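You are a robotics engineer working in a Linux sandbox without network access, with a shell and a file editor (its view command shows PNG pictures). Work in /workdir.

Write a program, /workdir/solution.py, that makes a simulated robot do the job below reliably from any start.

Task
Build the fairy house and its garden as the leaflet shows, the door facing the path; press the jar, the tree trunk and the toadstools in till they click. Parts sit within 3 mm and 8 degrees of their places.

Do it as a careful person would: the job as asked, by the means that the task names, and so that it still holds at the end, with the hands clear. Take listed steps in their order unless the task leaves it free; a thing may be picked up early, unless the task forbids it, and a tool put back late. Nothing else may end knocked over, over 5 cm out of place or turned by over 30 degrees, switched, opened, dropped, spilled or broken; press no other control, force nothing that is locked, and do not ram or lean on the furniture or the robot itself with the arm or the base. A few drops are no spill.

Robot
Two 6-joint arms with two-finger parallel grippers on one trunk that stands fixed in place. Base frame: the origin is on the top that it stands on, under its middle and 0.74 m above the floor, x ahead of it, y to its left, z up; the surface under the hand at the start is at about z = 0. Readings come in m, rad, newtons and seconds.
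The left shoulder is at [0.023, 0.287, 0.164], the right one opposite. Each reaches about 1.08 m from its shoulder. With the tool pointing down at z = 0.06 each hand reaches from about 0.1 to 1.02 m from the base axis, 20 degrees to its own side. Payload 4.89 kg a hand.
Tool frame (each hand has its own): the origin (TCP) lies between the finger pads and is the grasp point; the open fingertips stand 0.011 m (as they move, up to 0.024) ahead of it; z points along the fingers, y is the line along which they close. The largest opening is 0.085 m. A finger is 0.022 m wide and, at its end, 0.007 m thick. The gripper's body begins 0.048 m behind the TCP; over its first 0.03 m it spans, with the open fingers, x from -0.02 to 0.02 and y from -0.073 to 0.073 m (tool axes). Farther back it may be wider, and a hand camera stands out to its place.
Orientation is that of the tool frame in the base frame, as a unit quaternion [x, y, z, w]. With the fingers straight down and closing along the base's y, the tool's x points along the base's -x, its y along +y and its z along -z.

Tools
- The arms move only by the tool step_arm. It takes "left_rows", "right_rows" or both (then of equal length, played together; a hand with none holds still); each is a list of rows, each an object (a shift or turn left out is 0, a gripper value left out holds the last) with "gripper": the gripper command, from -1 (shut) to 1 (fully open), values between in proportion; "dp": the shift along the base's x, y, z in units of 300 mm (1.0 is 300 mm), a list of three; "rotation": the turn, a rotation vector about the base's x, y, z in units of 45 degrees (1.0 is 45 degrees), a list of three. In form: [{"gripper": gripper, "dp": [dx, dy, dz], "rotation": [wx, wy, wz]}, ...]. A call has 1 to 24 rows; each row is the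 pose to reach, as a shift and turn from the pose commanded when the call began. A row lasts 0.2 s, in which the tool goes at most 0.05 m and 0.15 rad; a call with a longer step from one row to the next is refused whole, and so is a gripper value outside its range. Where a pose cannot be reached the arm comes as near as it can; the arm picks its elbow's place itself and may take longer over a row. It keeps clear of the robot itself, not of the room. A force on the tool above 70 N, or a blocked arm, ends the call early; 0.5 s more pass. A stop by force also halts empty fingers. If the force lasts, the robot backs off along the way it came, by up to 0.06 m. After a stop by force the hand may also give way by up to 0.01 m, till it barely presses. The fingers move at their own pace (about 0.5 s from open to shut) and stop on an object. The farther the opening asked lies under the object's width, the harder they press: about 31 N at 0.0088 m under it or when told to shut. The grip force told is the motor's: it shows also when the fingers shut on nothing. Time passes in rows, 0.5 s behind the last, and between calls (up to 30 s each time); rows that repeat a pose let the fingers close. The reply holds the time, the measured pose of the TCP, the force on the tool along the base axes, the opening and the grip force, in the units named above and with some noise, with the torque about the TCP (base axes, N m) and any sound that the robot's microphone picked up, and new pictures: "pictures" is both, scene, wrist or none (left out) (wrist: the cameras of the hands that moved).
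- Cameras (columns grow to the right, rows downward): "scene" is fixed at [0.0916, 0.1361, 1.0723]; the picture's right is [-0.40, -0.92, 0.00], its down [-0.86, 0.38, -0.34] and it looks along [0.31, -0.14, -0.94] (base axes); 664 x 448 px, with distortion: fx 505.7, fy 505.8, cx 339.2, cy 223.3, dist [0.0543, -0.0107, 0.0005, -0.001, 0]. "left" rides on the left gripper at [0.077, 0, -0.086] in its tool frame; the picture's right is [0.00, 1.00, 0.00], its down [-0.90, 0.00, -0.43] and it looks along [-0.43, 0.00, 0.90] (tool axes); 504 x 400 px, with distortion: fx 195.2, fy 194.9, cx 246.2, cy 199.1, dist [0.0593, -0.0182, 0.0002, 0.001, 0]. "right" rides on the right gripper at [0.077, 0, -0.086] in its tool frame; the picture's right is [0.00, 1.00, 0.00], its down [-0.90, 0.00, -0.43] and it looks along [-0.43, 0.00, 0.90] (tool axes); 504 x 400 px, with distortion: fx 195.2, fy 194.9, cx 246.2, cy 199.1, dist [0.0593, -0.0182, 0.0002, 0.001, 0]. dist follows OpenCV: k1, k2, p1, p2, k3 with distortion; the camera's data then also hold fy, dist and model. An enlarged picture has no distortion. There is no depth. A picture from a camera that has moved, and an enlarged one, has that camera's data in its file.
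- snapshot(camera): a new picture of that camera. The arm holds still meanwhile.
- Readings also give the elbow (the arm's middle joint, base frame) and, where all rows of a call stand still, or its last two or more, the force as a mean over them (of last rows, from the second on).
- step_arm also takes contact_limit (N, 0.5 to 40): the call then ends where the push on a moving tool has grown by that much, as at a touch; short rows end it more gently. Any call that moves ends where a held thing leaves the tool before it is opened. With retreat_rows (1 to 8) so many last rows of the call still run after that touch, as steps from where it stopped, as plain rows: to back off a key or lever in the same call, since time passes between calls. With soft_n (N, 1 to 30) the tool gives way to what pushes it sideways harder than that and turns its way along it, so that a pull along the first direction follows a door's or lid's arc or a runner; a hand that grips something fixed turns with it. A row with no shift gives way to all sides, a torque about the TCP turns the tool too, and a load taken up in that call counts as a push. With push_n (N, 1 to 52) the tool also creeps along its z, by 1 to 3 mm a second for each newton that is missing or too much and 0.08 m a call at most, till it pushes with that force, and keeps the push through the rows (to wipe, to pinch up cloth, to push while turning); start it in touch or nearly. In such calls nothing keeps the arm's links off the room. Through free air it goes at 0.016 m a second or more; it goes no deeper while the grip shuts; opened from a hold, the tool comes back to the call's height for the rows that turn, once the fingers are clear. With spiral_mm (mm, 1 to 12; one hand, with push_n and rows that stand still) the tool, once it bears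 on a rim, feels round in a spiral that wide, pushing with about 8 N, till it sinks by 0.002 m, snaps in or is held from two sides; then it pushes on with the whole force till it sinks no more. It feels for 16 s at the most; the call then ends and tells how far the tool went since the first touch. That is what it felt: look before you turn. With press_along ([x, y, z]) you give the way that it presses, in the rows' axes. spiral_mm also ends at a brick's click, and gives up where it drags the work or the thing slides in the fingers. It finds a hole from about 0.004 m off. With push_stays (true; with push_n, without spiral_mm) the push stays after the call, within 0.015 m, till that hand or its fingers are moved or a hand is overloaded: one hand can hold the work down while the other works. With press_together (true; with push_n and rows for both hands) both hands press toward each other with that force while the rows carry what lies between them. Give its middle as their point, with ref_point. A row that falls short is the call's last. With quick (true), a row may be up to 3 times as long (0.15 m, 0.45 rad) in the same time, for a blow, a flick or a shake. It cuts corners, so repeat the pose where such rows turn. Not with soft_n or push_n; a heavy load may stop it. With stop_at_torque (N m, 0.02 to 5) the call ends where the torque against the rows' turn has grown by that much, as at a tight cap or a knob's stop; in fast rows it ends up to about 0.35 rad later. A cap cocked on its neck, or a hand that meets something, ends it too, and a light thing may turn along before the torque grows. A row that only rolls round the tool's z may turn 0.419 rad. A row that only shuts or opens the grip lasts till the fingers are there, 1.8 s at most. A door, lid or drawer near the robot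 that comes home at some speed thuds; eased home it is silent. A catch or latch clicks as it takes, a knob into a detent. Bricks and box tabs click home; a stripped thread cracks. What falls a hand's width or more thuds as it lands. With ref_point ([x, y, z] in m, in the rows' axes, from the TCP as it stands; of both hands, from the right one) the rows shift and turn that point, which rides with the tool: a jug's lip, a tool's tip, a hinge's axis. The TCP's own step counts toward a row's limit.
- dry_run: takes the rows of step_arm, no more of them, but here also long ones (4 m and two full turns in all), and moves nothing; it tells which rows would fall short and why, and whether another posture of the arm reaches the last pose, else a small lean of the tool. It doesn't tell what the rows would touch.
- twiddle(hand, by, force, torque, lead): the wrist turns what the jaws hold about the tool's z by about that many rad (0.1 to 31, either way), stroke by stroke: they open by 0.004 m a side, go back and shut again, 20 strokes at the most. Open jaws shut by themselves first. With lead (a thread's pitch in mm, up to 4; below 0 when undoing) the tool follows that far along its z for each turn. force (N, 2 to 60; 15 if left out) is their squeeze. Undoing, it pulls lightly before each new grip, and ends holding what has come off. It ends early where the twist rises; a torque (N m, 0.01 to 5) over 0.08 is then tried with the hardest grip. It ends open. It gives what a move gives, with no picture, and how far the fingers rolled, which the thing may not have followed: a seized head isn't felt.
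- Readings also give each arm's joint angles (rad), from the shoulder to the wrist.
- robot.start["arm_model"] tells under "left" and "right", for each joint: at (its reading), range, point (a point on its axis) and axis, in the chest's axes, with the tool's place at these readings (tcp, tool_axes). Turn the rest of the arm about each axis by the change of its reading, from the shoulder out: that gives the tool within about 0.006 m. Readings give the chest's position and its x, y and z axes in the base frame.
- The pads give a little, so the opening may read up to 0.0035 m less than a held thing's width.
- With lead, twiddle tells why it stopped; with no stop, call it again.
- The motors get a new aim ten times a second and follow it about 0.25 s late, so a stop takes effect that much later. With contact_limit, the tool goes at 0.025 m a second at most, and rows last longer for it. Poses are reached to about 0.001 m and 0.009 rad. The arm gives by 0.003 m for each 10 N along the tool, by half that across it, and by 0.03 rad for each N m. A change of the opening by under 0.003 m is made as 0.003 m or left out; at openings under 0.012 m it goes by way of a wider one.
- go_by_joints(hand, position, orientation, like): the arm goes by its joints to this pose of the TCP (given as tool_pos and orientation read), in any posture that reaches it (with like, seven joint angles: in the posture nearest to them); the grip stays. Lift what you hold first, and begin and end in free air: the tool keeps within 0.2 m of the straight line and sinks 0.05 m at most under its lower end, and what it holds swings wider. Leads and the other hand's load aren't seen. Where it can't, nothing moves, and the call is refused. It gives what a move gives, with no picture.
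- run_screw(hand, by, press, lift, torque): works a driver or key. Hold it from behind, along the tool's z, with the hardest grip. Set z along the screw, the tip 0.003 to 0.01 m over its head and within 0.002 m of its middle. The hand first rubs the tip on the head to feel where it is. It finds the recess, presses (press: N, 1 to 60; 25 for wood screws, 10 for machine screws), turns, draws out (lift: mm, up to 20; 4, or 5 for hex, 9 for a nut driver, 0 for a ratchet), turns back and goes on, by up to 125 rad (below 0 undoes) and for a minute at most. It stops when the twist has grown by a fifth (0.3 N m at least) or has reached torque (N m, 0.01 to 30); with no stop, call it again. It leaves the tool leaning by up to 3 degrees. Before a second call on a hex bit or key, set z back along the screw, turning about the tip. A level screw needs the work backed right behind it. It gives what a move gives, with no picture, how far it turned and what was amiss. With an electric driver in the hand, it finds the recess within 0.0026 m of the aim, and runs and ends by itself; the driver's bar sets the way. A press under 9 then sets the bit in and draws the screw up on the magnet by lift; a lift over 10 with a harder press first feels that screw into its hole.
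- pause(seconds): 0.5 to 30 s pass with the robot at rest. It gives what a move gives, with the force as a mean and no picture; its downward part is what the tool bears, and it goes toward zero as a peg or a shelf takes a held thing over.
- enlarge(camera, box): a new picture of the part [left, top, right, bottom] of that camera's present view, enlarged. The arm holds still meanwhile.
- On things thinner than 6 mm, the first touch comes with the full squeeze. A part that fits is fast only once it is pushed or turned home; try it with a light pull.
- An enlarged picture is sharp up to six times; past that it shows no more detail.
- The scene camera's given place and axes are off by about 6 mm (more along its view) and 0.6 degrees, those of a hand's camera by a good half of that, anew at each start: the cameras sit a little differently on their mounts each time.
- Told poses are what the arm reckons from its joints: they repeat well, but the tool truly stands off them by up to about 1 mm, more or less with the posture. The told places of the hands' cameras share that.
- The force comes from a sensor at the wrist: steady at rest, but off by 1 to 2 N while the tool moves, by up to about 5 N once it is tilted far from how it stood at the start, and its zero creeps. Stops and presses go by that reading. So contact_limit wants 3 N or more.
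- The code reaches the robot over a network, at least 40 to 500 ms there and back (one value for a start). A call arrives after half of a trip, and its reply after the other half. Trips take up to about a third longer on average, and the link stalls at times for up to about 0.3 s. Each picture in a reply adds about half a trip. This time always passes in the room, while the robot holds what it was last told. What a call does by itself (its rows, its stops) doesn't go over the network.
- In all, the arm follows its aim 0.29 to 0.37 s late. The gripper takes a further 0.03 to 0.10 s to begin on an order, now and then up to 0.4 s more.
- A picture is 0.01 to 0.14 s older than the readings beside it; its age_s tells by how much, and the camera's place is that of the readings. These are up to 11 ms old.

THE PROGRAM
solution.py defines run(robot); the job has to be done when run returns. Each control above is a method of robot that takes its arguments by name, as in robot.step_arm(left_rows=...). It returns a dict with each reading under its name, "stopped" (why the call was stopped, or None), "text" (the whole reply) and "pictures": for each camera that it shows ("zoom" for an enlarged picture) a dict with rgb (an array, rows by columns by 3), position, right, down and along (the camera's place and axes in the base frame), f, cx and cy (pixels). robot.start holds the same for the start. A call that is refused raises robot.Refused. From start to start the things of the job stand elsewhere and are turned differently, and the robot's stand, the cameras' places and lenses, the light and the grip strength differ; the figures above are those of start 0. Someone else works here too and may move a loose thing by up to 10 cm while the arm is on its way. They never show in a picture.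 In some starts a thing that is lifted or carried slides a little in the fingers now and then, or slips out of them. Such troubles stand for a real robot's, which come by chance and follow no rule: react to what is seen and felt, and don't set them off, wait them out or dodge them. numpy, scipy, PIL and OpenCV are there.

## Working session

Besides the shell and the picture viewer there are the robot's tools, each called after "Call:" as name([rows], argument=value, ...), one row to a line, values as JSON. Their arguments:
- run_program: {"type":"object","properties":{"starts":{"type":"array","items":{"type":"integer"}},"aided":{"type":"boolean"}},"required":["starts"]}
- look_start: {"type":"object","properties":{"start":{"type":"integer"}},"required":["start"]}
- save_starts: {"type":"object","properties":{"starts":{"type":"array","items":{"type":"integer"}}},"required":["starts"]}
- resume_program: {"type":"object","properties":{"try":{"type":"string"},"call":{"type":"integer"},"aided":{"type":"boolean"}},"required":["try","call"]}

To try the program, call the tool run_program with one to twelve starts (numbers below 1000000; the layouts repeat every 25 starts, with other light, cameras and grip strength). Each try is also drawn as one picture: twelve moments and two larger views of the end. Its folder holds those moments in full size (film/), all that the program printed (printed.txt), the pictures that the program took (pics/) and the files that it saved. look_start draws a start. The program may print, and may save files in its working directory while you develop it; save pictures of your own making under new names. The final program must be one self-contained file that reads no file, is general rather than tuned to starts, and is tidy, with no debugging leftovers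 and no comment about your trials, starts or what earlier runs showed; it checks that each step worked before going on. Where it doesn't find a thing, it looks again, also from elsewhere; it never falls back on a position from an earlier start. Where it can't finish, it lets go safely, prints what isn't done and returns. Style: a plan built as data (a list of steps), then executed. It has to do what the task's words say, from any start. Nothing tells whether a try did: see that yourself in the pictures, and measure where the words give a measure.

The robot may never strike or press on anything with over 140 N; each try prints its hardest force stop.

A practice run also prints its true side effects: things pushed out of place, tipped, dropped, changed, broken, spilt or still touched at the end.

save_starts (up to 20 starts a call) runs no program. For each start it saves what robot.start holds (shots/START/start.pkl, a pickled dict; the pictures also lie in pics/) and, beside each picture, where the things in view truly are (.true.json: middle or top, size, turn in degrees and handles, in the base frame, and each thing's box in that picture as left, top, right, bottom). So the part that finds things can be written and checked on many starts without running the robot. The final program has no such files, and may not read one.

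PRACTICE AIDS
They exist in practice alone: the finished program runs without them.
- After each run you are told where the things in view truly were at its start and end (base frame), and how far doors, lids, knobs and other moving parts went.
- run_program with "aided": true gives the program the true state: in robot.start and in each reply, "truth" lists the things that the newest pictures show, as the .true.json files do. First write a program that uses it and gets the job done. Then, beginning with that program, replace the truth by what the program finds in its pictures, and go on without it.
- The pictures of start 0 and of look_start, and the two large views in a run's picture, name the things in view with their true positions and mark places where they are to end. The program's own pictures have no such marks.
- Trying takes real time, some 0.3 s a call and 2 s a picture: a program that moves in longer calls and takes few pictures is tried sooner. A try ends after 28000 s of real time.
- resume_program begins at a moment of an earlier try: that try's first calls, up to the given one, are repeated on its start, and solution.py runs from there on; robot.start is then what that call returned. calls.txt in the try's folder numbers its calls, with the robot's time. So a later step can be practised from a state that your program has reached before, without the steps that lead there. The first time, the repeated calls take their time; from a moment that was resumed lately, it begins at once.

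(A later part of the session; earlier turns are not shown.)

View /workdir/dev/a.png

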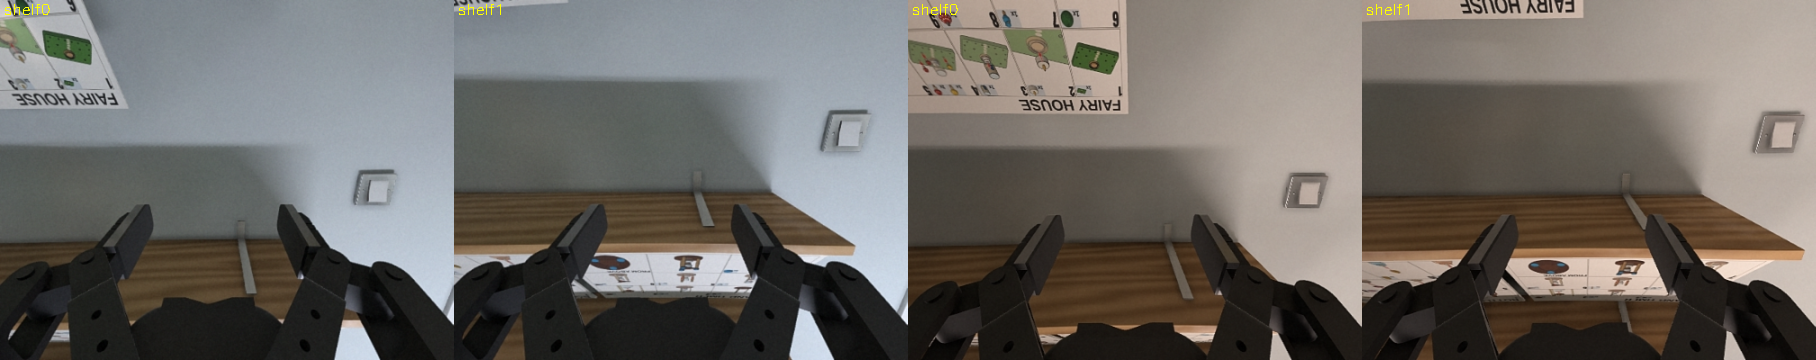

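```bash
cd /workdir && ls -la . dev runs && cat dev/xlib.py dev/kin0.py
```

```text
.:
total 40
drwxr-xr-x  7 agent agent 4096 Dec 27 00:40 .
drwxr-xr-x 22 root  root  4096 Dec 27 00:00 ..
drwxr-xr-x  2 agent agent 4096 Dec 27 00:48 dev
drwxr-xr-x  2 agent agent 4096 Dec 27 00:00 pics
drwxr-xr-x 16 agent agent 4096 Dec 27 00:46 runs
drwxr-xr-x 27 agent agent 4096 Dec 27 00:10 shots
-rw-r--r--  1 agent agent 5004 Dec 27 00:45 solution.py
drwxr-xr-x  3 agent agent 4096 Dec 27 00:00 start0

dev:
total 4580
drwxr-xr-x 2 agent agent    4096 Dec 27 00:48 .
drwxr-xr-x 7 agent agent    4096 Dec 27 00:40 ..
-rw-r--r-- 1 agent agent  779010 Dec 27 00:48 a.png
-rw-r--r-- 1 agent agent 1158848 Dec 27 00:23 b.png
-rw-r--r-- 1 agent agent    1371 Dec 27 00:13 e1.py
-rw-r--r-- 1 agent agent    2438 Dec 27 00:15 e2.py
-rw-r--r-- 1 agent agent    1507 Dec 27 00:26 e3.py
-rw-r--r-- 1 agent agent    3450 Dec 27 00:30 e4.py
-rw-r--r-- 1 agent agent    1569 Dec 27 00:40 e5.py
-rw-r--r-- 1 agent agent    1564 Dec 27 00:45 e6.py
-rw-r--r-- 1 agent agent     701 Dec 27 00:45 kin0.py
-rw-r--r-- 1 agent agent 2679822 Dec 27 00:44 m0.png
-rw-r--r-- 1 agent agent     414 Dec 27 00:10 mont.py
-rw-r--r-- 1 agent agent    1493 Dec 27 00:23 rect.py
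-rw-r--r-- 1 agent agent     733 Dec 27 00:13 show.py
-rw-r--r-- 1 agent agent    1294 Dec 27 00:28 t1.py
-rw-r--r-- 1 agent agent    1770 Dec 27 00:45 t2.py
-rw-r--r-- 1 agent agent    1730 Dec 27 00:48 t3.py
-rw-r--r-- 1 agent agent    2739 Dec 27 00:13 xlib.py

runs:
total 64
drwxr-xr-x 16 agent agent 4096 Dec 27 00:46 .
drwxr-xr-x  7 agent agent 4096 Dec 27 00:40 ..
drwxr-xr-x  3 agent agent 4096 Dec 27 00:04 002_start1
drwxr-xr-x  4 agent agent 4096 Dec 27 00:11 004_start5
drwxr-xr-x  4 agent agent 4096 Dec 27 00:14 005_start5
drwxr-xr-x  4 agent agent 4096 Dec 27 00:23 006_start5
drwxr-xr-x  4 agent agent 4096 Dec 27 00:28 007_start0
drwxr-xr-x  4 agent agent 4096 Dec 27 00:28 007_start2
drwxr-xr-x  4 agent agent 4096 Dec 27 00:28 007_start4
drwxr-xr-x  4 agent agent 4096 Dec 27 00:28 007_start7
drwxr-xr-x  4 agent agent 4096 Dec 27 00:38 008_start17
drwxr-xr-x  4 agent agent 4096 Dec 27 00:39 008_start5
drwxr-xr-x  4 agent agent 4096 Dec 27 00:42 009_start17
drwxr-xr-x  4 agent agent 4096 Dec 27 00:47 010_start0
drwxr-xr-x  4 agent agent 4096 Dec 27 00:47 010_start17
drwxr-xr-x  4 agent agent 4096 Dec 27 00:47 010_start5
import numpy as np, cv2, pickle, json, os
from scipy.spatial.transform import Rotation as Rot
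DOWN=np.diag([-1.,1.,-1.])
def rz(a): return Rot.from_euler('z',a,degrees=True).as_matrix()
def ry(a): return Rot.from_euler('y',a,degrees=True).as_matrix()
def rx(a): return Rot.from_euler('x',a,degrees=True).as_matrix()
def tool(yaw=0,pitch=0): return rz(yaw)@ry(pitch)@DOWN   # pitch>0: fingers point back toward the camera side
CAM=np.array([0.077,0,-0.086]); ALONG=np.array([-0.4328,0,0.9015])
class X:
    def __init__(s,robot):
        s.robot=robot; s.last=robot.start; s.n=0; s.log=[]
    def pose(s,h):
        return np.array(s.last[h+'_tool_pos']),Rot.from_quat(s.last[h+'_orientation']).as_matrix()
    def move(s,h,p=None,R=None,grip=None,step=0.04,rstep=0.13,hold=0,**kw):
        p0,R0=s.pose(h)
        p=p0 if p is None else np.array(p,float); R=R0 if R is None else R
        d=p-p0; w=Rot.from_matrix(R@R0.T).as_rotvec()
        n=int(max(1,np.ceil(np.linalg.norm(d)/step),np.ceil(np.linalg.norm(w)/rstep)))
        if n+hold>24:
            s.move(h,p0+d/2,Rot.from_rotvec(w/2).as_matrix()@R0,grip,step,rstep)
            return s.move(h,p,R,grip,step,rstep,hold,**kw)
        rows=[]
        for i in range(n+hold):
            f=min(1,(i+1)/n); row={'dp':list(d*f/0.3),'rotation':list(w*f/(np.pi/4))}
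            if grip is not None: row['gripper']=float(np.clip(grip/0.085*2-1,-1,1))
            rows.append(row)
        s.last=s.robot.step_arm(**{h+'_rows':rows},**kw)
        if s.last['stopped']: print('STOP',s.last['stopped'])
        return s.last
    def grip(s,h,w):
        s.last=s.robot.step_arm(**{h+'_rows':[{'gripper':float(np.clip(w/0.085*2-1,-1,1))}]})
        print('grip',h,w,s.last[h+'_width'],s.last[h+'_gripper_force'])
    def look(s,h,target,dist,yaw=0,pitch=0):
        R=tool(yaw,pitch); p=np.array(target)-R@(CAM+ALONG*dist)
        return s.move(h,p,R,hold=1)
    def zoom(s,cam,name,c=(252,200),k=3):
        W,H=(664,448) if cam=='scene' else (504,400)
        b=[c[0]-W/2/k,c[1]-H/2/k,c[0]+W/2/k,c[1]+H/2/k]
        r=s.robot.enlarge(camera=cam,box=[int(round(x)) for x in b]); z=r['pictures']['zoom']
        s.save(name,z,r); return z
    def snap(s,cam,name):
        r=s.robot.snapshot(camera=cam); z=r['pictures'][cam]; s.save(name,z,r); return z
    def save(s,name,z,r):
        d=dict(z); d['reading']={k:v for k,v in r.items() if k!='pictures'}; d['last']={k:v for k,v in s.last.items() if k!='pictures'}
        pickle.dump(d,open(name+'.pkl','wb'))
    def things(s,name): return [t for t in s.robot.start['truth'] if name in t['name']]
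def project(z,P):
    d=np.array(P)-z['position']; q=np.array([d@z['right'],d@z['down']])/(d@z['along'])
    return q*z['f']+[z['cx'],z['cy']]
import numpy as np
UP=np.array([0,0,1.])
def ik(h,p,R):
    m=np.array([1,-1 if h=='left' else 1,1.]); p=p*m; x=R[:,0]*m; z=R[:,2]*m
    W=p-0.242*z-[0.06,-0.42,0.164]; r=np.hypot(W[0],W[1])
    if r<0.135: return None
    a=np.arctan2(W[1],W[0])-np.arcsin(0.134/r)
    f=np.array([np.cos(a),np.sin(a),0]); l=np.array([-f[1],f[0],0])
    q6=np.arccos(np.clip(z@l,-1,1)); th=np.arctan2(-z@f,-z[2]); e=np.cos(th)*f-np.sin(th)*UP
    q7=np.arctan2(x@np.cross(z,-e),x@-e); P=W-0.1*e; s,t=P@f,P[2]
    c=(s*s+t*t-0.425**2-0.392**2)/(2*0.425*0.392)
    if abs(c)>1: return None
    q4=np.arccos(c); q2=np.arctan2(s,t)-np.arctan2(0.392*np.sin(q4),0.425+0.392*c)
    return np.array([a,q2,q4,q2+q4-th,q6,q7])
```

```bash
cd /workdir && cat dev/t3.py dev/show.py && python3 -c "
import pickle
s=pickle.load(open('shots/0/start.pkl','rb'))
for k,v in s.items():
    if k not in('pictures',): print(k, str(v)[:1500])
for k,v in s['pictures'].items(): print(k,{a:(b if a!='rgb' else b.shape) for a,b in v.items()})
"
```

```text
import pickle,glob,numpy as np,re,collections
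UP=np.array([0,0,1.])
def caps(q):
    a,q2,q4,q5,q6,q7=q
    f=np.array([np.cos(a),np.sin(a),0]); l=np.array([-f[1],f[0],0]); S=np.array([0.06,-0.42,0.164])
    u=np.sin(q2)*f+np.cos(q2)*UP; v=np.sin(q2+q4)*f+np.cos(q2+q4)*UP; th=q2+q4-q5
    e=np.cos(th)*f-np.sin(th)*UP; d=-np.cos(th)*UP-np.sin(th)*f; z=d*np.sin(q6)+l*np.cos(q6); x=-e*np.cos(q7)+np.cross(z,-e)*np.sin(q7); y=np.cross(z,x)
    E=S+0.425*u; P=E+0.392*v; W=P+0.134*l+0.1*e; T=W+0.242*z
    arm={'col':(S-0.164*UP,S+0.02*UP,0.06),'sh':(S+0.038*l,S+0.158*l,0.06),'up':(S+0.138*l,S+0.138*l+0.4*u,0.05)}
    hand={'w1':(P-0.013*l,P+0.127*l,0.04),'w2':(P+0.134*l-0.01*e,P+0.134*l+0.11*e,0.04),'w3':(W-0.02*z,W+0.06*z,0.04),'gb':(W+0.06*z,T-0.09*z,0.04),'gl':(T-0.07*z-0.055*y,T-0.07*z+0.055*y,0.02),'f1':(T+0.05*y,T+0.05*y-0.04*z,0.012),'f2':(T-0.05*y,T-0.05*y-0.04*z,0.012),'cam':(T+0.077*x-0.086*z,T+0.082*x-0.1*z,0.02),'fore':(E+0.007*l+0.15*v,P+0.007*l,0.038)}
    return arm,hand
def sd(a,b):
    t=np.linspace(0,1,30)[:,None]; A=a[0]+t*(a[1]-a[0]); B=b[0]+t*(b[1]-b[0])
    return np.linalg.norm(A[:,None]-B,axis=2).min()-a[2]-b[2]
rows=[]
for f in glob.glob('runs/010*/dry.pkl'):
    for h,P,Q,q,t in pickle.load(open(f,'rb')):
        arm,hand=caps(q); d={(i,j):sd(a,b) for i,a in arm.items() for j,b in hand.items() if not(j=='fore' and i=='up')}
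        k=min(d,key=d.get); why='ok' if 'every row' in t else re.sub(r'; short.*','',t.split('(',1)[1])[:50]
        rows.append((d[k],k,why,q[2],q[3],q[4]))
rows.sort(key=lambda r:r[0])
print(collections.Counter(r[2] for r in rows))
for r in rows:
    if (r[2]=='ok' and r[0]<0.013) or (r[2]!='ok' and r[0]>0.002): print(round(r[0],4),r[1],r[2],np.round(r[3:],2))
import sys,pickle,cv2,numpy as np
# show.py out.png cols scale files...
out=sys.argv[1]; cols=int(sys.argv[2]); sc=float(sys.argv[3]); ims=[]
for f in sys.argv[4:]:
    im=pickle.load(open(f,'rb'))['rgb'][:,:,::-1].copy() if f.endswith('.pkl') else cv2.imread(f)
    if sc!=1: im=cv2.resize(im,None,fx=sc,fy=sc,interpolation=cv2.INTER_AREA if sc<1 else cv2.INTER_CUBIC)
    cv2.putText(im,f.split('/')[-1][:-4],(3,14),0,0.5,(0,255,255),1); ims.append(im)
H=max(i.shape[0] for i in ims); W=max(i.shape[1] for i in ims)
ims=[cv2.copyMakeBorder(i,0,H-i.shape[0],0,W-i.shape[1],0) for i in ims]
while len(ims)%cols: ims.append(np.zeros_like(ims[0]))
cv2.imwrite(out,np.vstack([np.hstack(ims[i:i+cols]) for i in range(0,len(ims),cols)]))
stopped None
text t: 0.0
left_tool_pos: [0.5423, 0.1449, 0.275]
left_orientation: [-0.001, 1.0, 0.0, 0.0]
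left_force: [0.0, 0.0, 0.0]
left_ft_torque: [0.0, 0.0, 0.0]
left_width: 0.0853
left_gripper_force: 0.1
left_joint angles: [0.276, 0.124, 0.0, 1.621, 1.747, 1.571, 0.276]
left_elbow: [0.1091, 0.3988, 0.586]
right_tool_pos: [0.5792, -0.3534, 0.2752]
right_orientation: [-0.001, 1.0, 0.0, 0.0]
right_force: [0.0, 0.0, 0.0]
right_ft_torque: [0.0, 0.0, 0.0]
right_width: 0.0853
right_gripper_force: 0.1
right_joint angles: [-0.133, 0.047, 0.0, 1.707, 1.754, 1.571, -0.133]
right_elbow: [0.0812, -0.416, 0.5891]
chest position: [-0.0001, -0.0, 0.1641]
chest axes: [[1.0, 0.0004, 0.0], [-0.0004, 1.0, 0.0], [0.0, 0.0, 1.0]]
t 0.0
left_tool_pos [0.5423, 0.1449, 0.275]
left_orientation [-0.001, 1.0, 0.0, 0.0]
left_force [0.0, 0.0, 0.0]
left_ft_torque [0.0, 0.0, 0.0]
left_width 0.0853
left_gripper_force 0.1
left_joint angles [0.276, 0.124, 0.0, 1.621, 1.747, 1.571, 0.276]
left_elbow [0.1091, 0.3988, 0.586]
right_tool_pos [0.5792, -0.3534, 0.2752]
right_orientation [-0.001, 1.0, 0.0, 0.0]
right_force [0.0, 0.0, 0.0]
right_ft_torque [0.0, 0.0, 0.0]
right_width 0.0853
right_gripper_force 0.1
right_joint angles [-0.133, 0.047, 0.0, 1.707, 1.754, 1.571, -0.133]
right_elbow [0.0812, -0.416, 0.5891]
chest position [-0.0001, -0.0, 0.1641]
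chest axes [[1.0, 0.0004, 0.0], [-0.0004, 1.0, 0.0], [0.0, 0.0, 1.0]]
arm_model {'left': {'at': [0.27506, 0.12479, 0.0, 1.62228, 1.74777, 1.57097, 0.27576], 'range': [[-2.96706, 2.96706], [-1.65806, 1.95477], [0.0, 0.0], [0.03491, 2.86234], [-1.15192, 4.76475], [-2.96706, 2.96706], [-3.05433, 3.05433]], 'point': [[0.06, 0.42, 0.0], [0.0225, 0.2872, 0.0], [0.0225, 0.2872, 0.0], [0.109, 0.3989, 0.4217], [0.4804, 0.2941, 0.353], [0.4459, 0.1718, 0.353], [0.5422, 0.1447, 0.2531]], 'axis': [[0.0, 0.0, -1.0], [0.2716, 0.9624, 0.0], [0.0, 0.0, 0.0], [0.2716, 0.9624, 0.0], [-0.2716, -0.9624, 0.0], [0.9624, -0.2716, 0.0007], [-0.0007, 0.0001, 1.0]], 'slides': [False, False, False, False, False, False, False], 'tcp': [0.5423, 0.1447, 0.111], 'tool_axes': [[-1.0, -0.0006, -0.0007], [-0.0006, 1.0, -0.0001], [0.0007, -0.0001, -1.0]]}, 'right': {'at': [-0.13212, 0.04782, 0.0, 1.70606, 1.75423, 1.57045, -0.13265], 'range': [[-2.96706, 2.96706], [-1.65806, 1.95477], [0.0, 0.0], [0.03491, 2.86234], [-1.15192, 4.76475], [-2.96706, 2.96706], [-3.05433, 3.05433]], 'point': [[0.06, -0.42, 0.0], [0.0782, -0.2832, 0.0], [0.0782, -0.2832, 0.0], [0.081, -0.4157, 0.4246], [0.4631, -0.4665, 0.3532], [0.4799, -0.3406, 0.3532], [0.579, -0.3538, 0.2532]], 'axis': [[0.0, 0.0, 1.0], [0.1318, 0.9913, 0.0], [0.0, 0.0, 0.0], [0.1318, 0.9913, 0.0], [-0.1318, -0.9913, 0.0], [-0.9913, 0.1318, -0.0004], [0.0005, 0.0003, -1.0]], 'slides': [False, False, False, False, False, False, False], 'tcp': [0.5791, -0.3537, 0.1112], 'tool_axes': [[-1.0, -0.0006, -0.0005], [-0.0006, 1.0, 0.0003], [0.0005,
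scene {'position': array([0.0916, 0.1361, 1.0723]), 'right': array([-0.3994, -0.9168,  0.    ]), 'down': array([-0.8617,  0.3754, -0.3414]), 'along': array([ 0.313 , -0.1364, -0.9399]), 'f': 505.7, 'cx': 339.2, 'cy': 223.3, 'fy': 505.8, 'dist': array([ 0.0543, -0.0107,  0.0005, -0.001 ,  0.    ]), 'model': 'radial', 'age_s': 0.12, 'rgb': (448, 664, 3)}
right {'position': array([ 0.5024, -0.3533,  0.36  ]), 'right': array([-0.0024,  1.    , -0.001 ]), 'down': array([0.9016, 0.0026, 0.4326]), 'along': array([ 4.326e-01,  2.000e-04, -9.016e-01]), 'f': 195.2, 'cx': 246.2, 'cy': 199.1, 'fy': 194.9, 'dist': array([ 0.0593, -0.0182,  0.0002,  0.001 ,  0.    ]), 'model': 'radial', 'age_s': 0.047, 'rgb': (400, 504, 3)}
left {'position': array([0.4652, 0.1453, 0.3604]), 'right': array([-0.0025,  1.    , -0.0014]), 'down': array([0.9015, 0.0028, 0.4328]), 'along': array([ 4.328e-01, -2.000e-04, -9.015e-01]), 'f': 195.2, 'cx': 246.2, 'cy': 199.1, 'fy': 194.9, 'dist': array([ 0.0593, -0.0182,  0.0002,  0.001 ,  0.    ]), 'model': 'radial', 'age_s': 0.026, 'rgb': (400, 504, 3)}
```

View /workdir/start0/pics/000_scene.png

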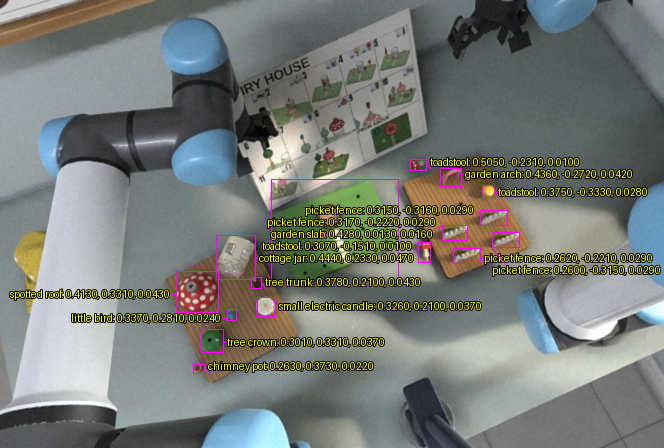

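```bash
cd /workdir && ls runs/005_start5 runs/006_start5 runs/007_start0 runs/008_start5 && python3 dev/show.py dev/a.png 3 1 runs/007_start0/{full_,sur_}{left,right}.pkl runs/007_start0/cal_left0.pkl runs/007_start0/cal_right1.pkl && cat dev/e3.py
```

```text
runs/005_start5:
calls.txt
film
film.png
lb.pkl
leaf.pkl
leaf0.pkl
leaf1.pkl
leaf2.pkl
leaf3.pkl
leaf4.pkl
leaf5.pkl
p_arch.pkl
p_bird.pkl
p_candle.pkl
p_crown.pkl
p_fence.pkl
p_jar.pkl
p_pot.pkl
p_roof.pkl
p_toadstool.pkl
p_trunk.pkl
pics
printed.txt
rb.pkl
slab_ring.pkl
slab_top.pkl
slab_top_z.pkl
solution.py

runs/006_start5:
calls.txt
film
film.png
in_arch0.pkl
in_arch90.pkl
in_bird0.pkl
in_bird90.pkl
in_candle0.pkl
in_crown0.pkl
in_fence0.pkl
in_fence90.pkl
in_jar0.pkl
in_pot0.pkl
in_roof0.pkl
in_toadstool90.pkl
in_trunk0.pkl
pics
printed.txt
side_arch0.pkl
side_arch90.pkl
side_bird0.pkl
side_bird90.pkl
side_candle0.pkl
side_crown0.pkl
side_fence0.pkl
side_fence90.pkl
side_jar0.pkl
side_pot0.pkl
side_roof0.pkl
side_toadstool90.pkl
side_trunk0.pkl
solution.py

runs/007_start0:
cal_left0.pkl
cal_left1.pkl
cal_left2.pkl
cal_right0.pkl
cal_right1.pkl
cal_right2.pkl
calls.txt
film
film.png
full_left.pkl
full_right.pkl
pics
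printed.txt
solution.py
sur_left.pkl
sur_right.pkl

runs/008_start5:
calls.txt
done_arch.pkl
done_bird.pkl
done_candle.pkl
done_crown.pkl
done_fence.pkl
done_jar.pkl
done_pot.pkl
done_roof.pkl
done_toad.pkl
done_trunk.pkl
end.pkl
film
film.png
over_arch.pkl
over_bird.pkl
over_candle.pkl
over_crown.pkl
over_fence.pkl
over_jar.pkl
over_pot.pkl
over_roof.pkl
over_toad.pkl
over_trunk.pkl
pics
printed.txt
set_arch.pkl
set_bird.pkl
set_candle.pkl
set_crown.pkl
set_fence.pkl
set_jar.pkl
set_pot.pkl
set_roof.pkl
set_toad.pkl
set_trunk.pkl
side_jar.pkl
side_pot.pkl
side_trunk.pkl
solution.py
import time
def both(x,L,R):
    rows={}; n=1; D={}
    for h,(p,Q) in (('left',L),('right',R)):
        p0,R0=x.pose(h); d=np.array(p)-p0; w=Rot.from_matrix(Q@R0.T).as_rotvec(); D[h]=(d,w)
        n=int(max(n,np.ceil(np.linalg.norm(d)/0.048),np.ceil(np.linalg.norm(w)/0.145)))
    for h,(d,w) in D.items(): rows[h+'_rows']=[{'dp':list(d*(i+1)/n/0.3),'rotation':list(w*(i+1)/n/(np.pi/4))} for i in range(n)]
    x.last=x.robot.step_arm(**rows)
def run(robot):
    T=time.time(); x=X(robot)
    slab=np.array(x.things('slab')[0]['centre'])
    both(x,([slab[0]-0.03,slab[1]+0.24,0.33],tool()),([slab[0]-0.03,slab[1]-0.24,0.33],tool()))
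    print('move',time.time()-T,x.last['t']);T=time.time()
    for h in ('left','right'):
        x.snap(h,'full_'+h); x.zoom(h,'sur_'+h,c=(252,135),k=2)
    print('4 pics',time.time()-T);T=time.time()
    for h,o,sg in (('left','right',1),('right','left',-1)):
        if h=='left': x.move(o,[0.35,-sg*0.42,0.3])
        else: x.move(o,[0.35,-sg*0.5,0.3],tool())
        for i,(yaw,pitch) in enumerate([(-sg*80,0),(0,12),(sg*80,0)]):
            R=tool(yaw,pitch); ray=np.array([0.077,0,0])*0+Rot.from_euler('y',-9,degrees=True).apply([0,0,1.])
            p=slab-R@(CAM+ray*0.27)
            x.move(h,p,R,step=0.048,rstep=0.145)
            x.zoom(h,f'cal_{h}{i}',c=(246,141),k=2.2)
    print('cal',time.time()-T,x.last['t']);T=time.time()
    t0=x.last['t']; r=robot.pause(seconds=10); print('pause10',time.time()-T,r['t']-t0);T=time.time()
    print('end',time.time())
```

View /workdir/dev/a.png

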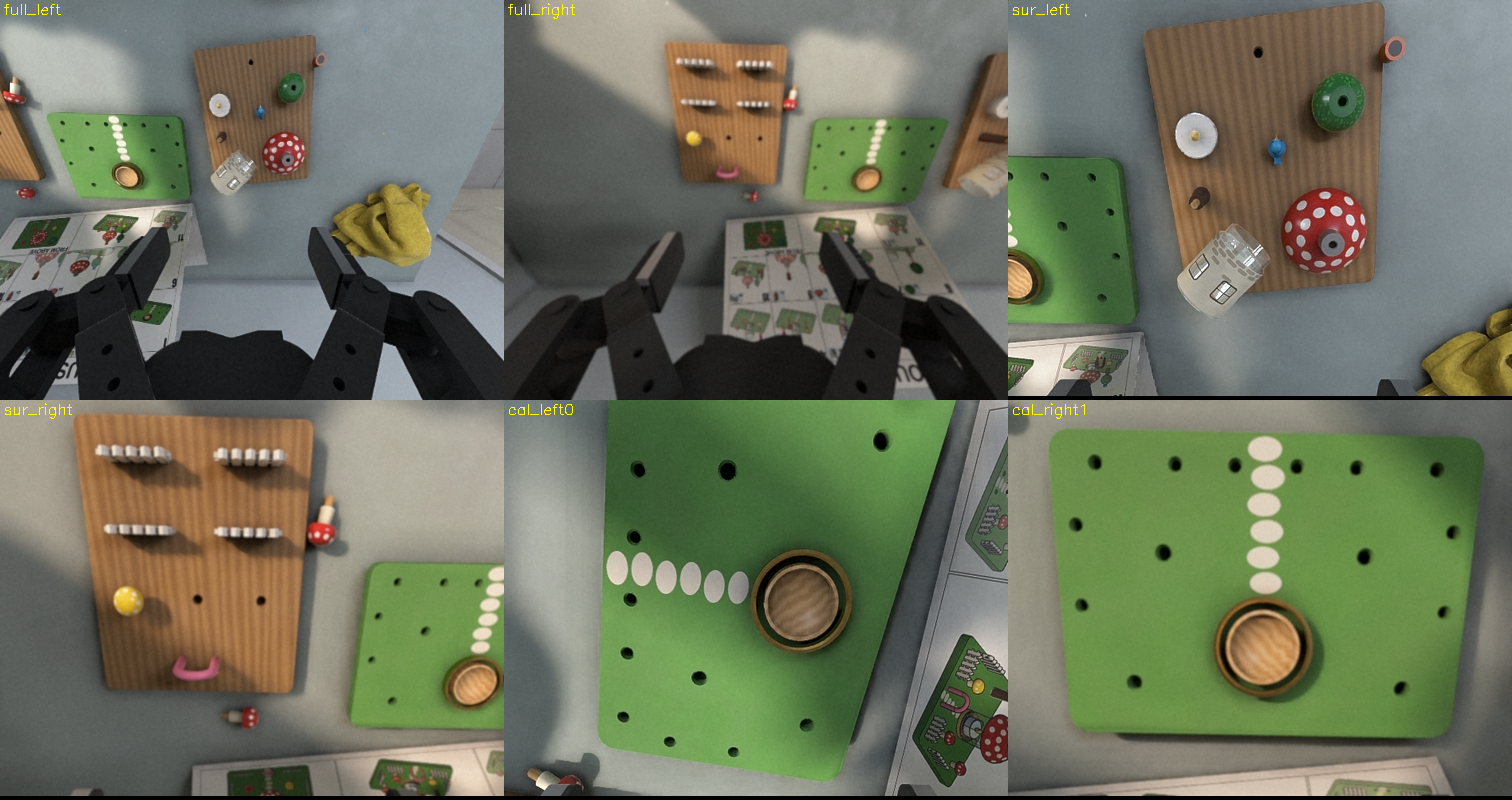

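```bash
cd /workdir && python3 dev/show.py dev/a.png 4 0.8 runs/005_start5/p_*.pkl runs/005_start5/slab_ring.pkl runs/005_start5/slab_top_z.pkl && python3 dev/show.py dev/b.png 5 0.65 runs/006_start5/in_*.pkl runs/006_start5/side_{arch0,bird0,bird90,fence0,jar0,pot0,toadstool90}.pkl
```

```text
(no output)
```

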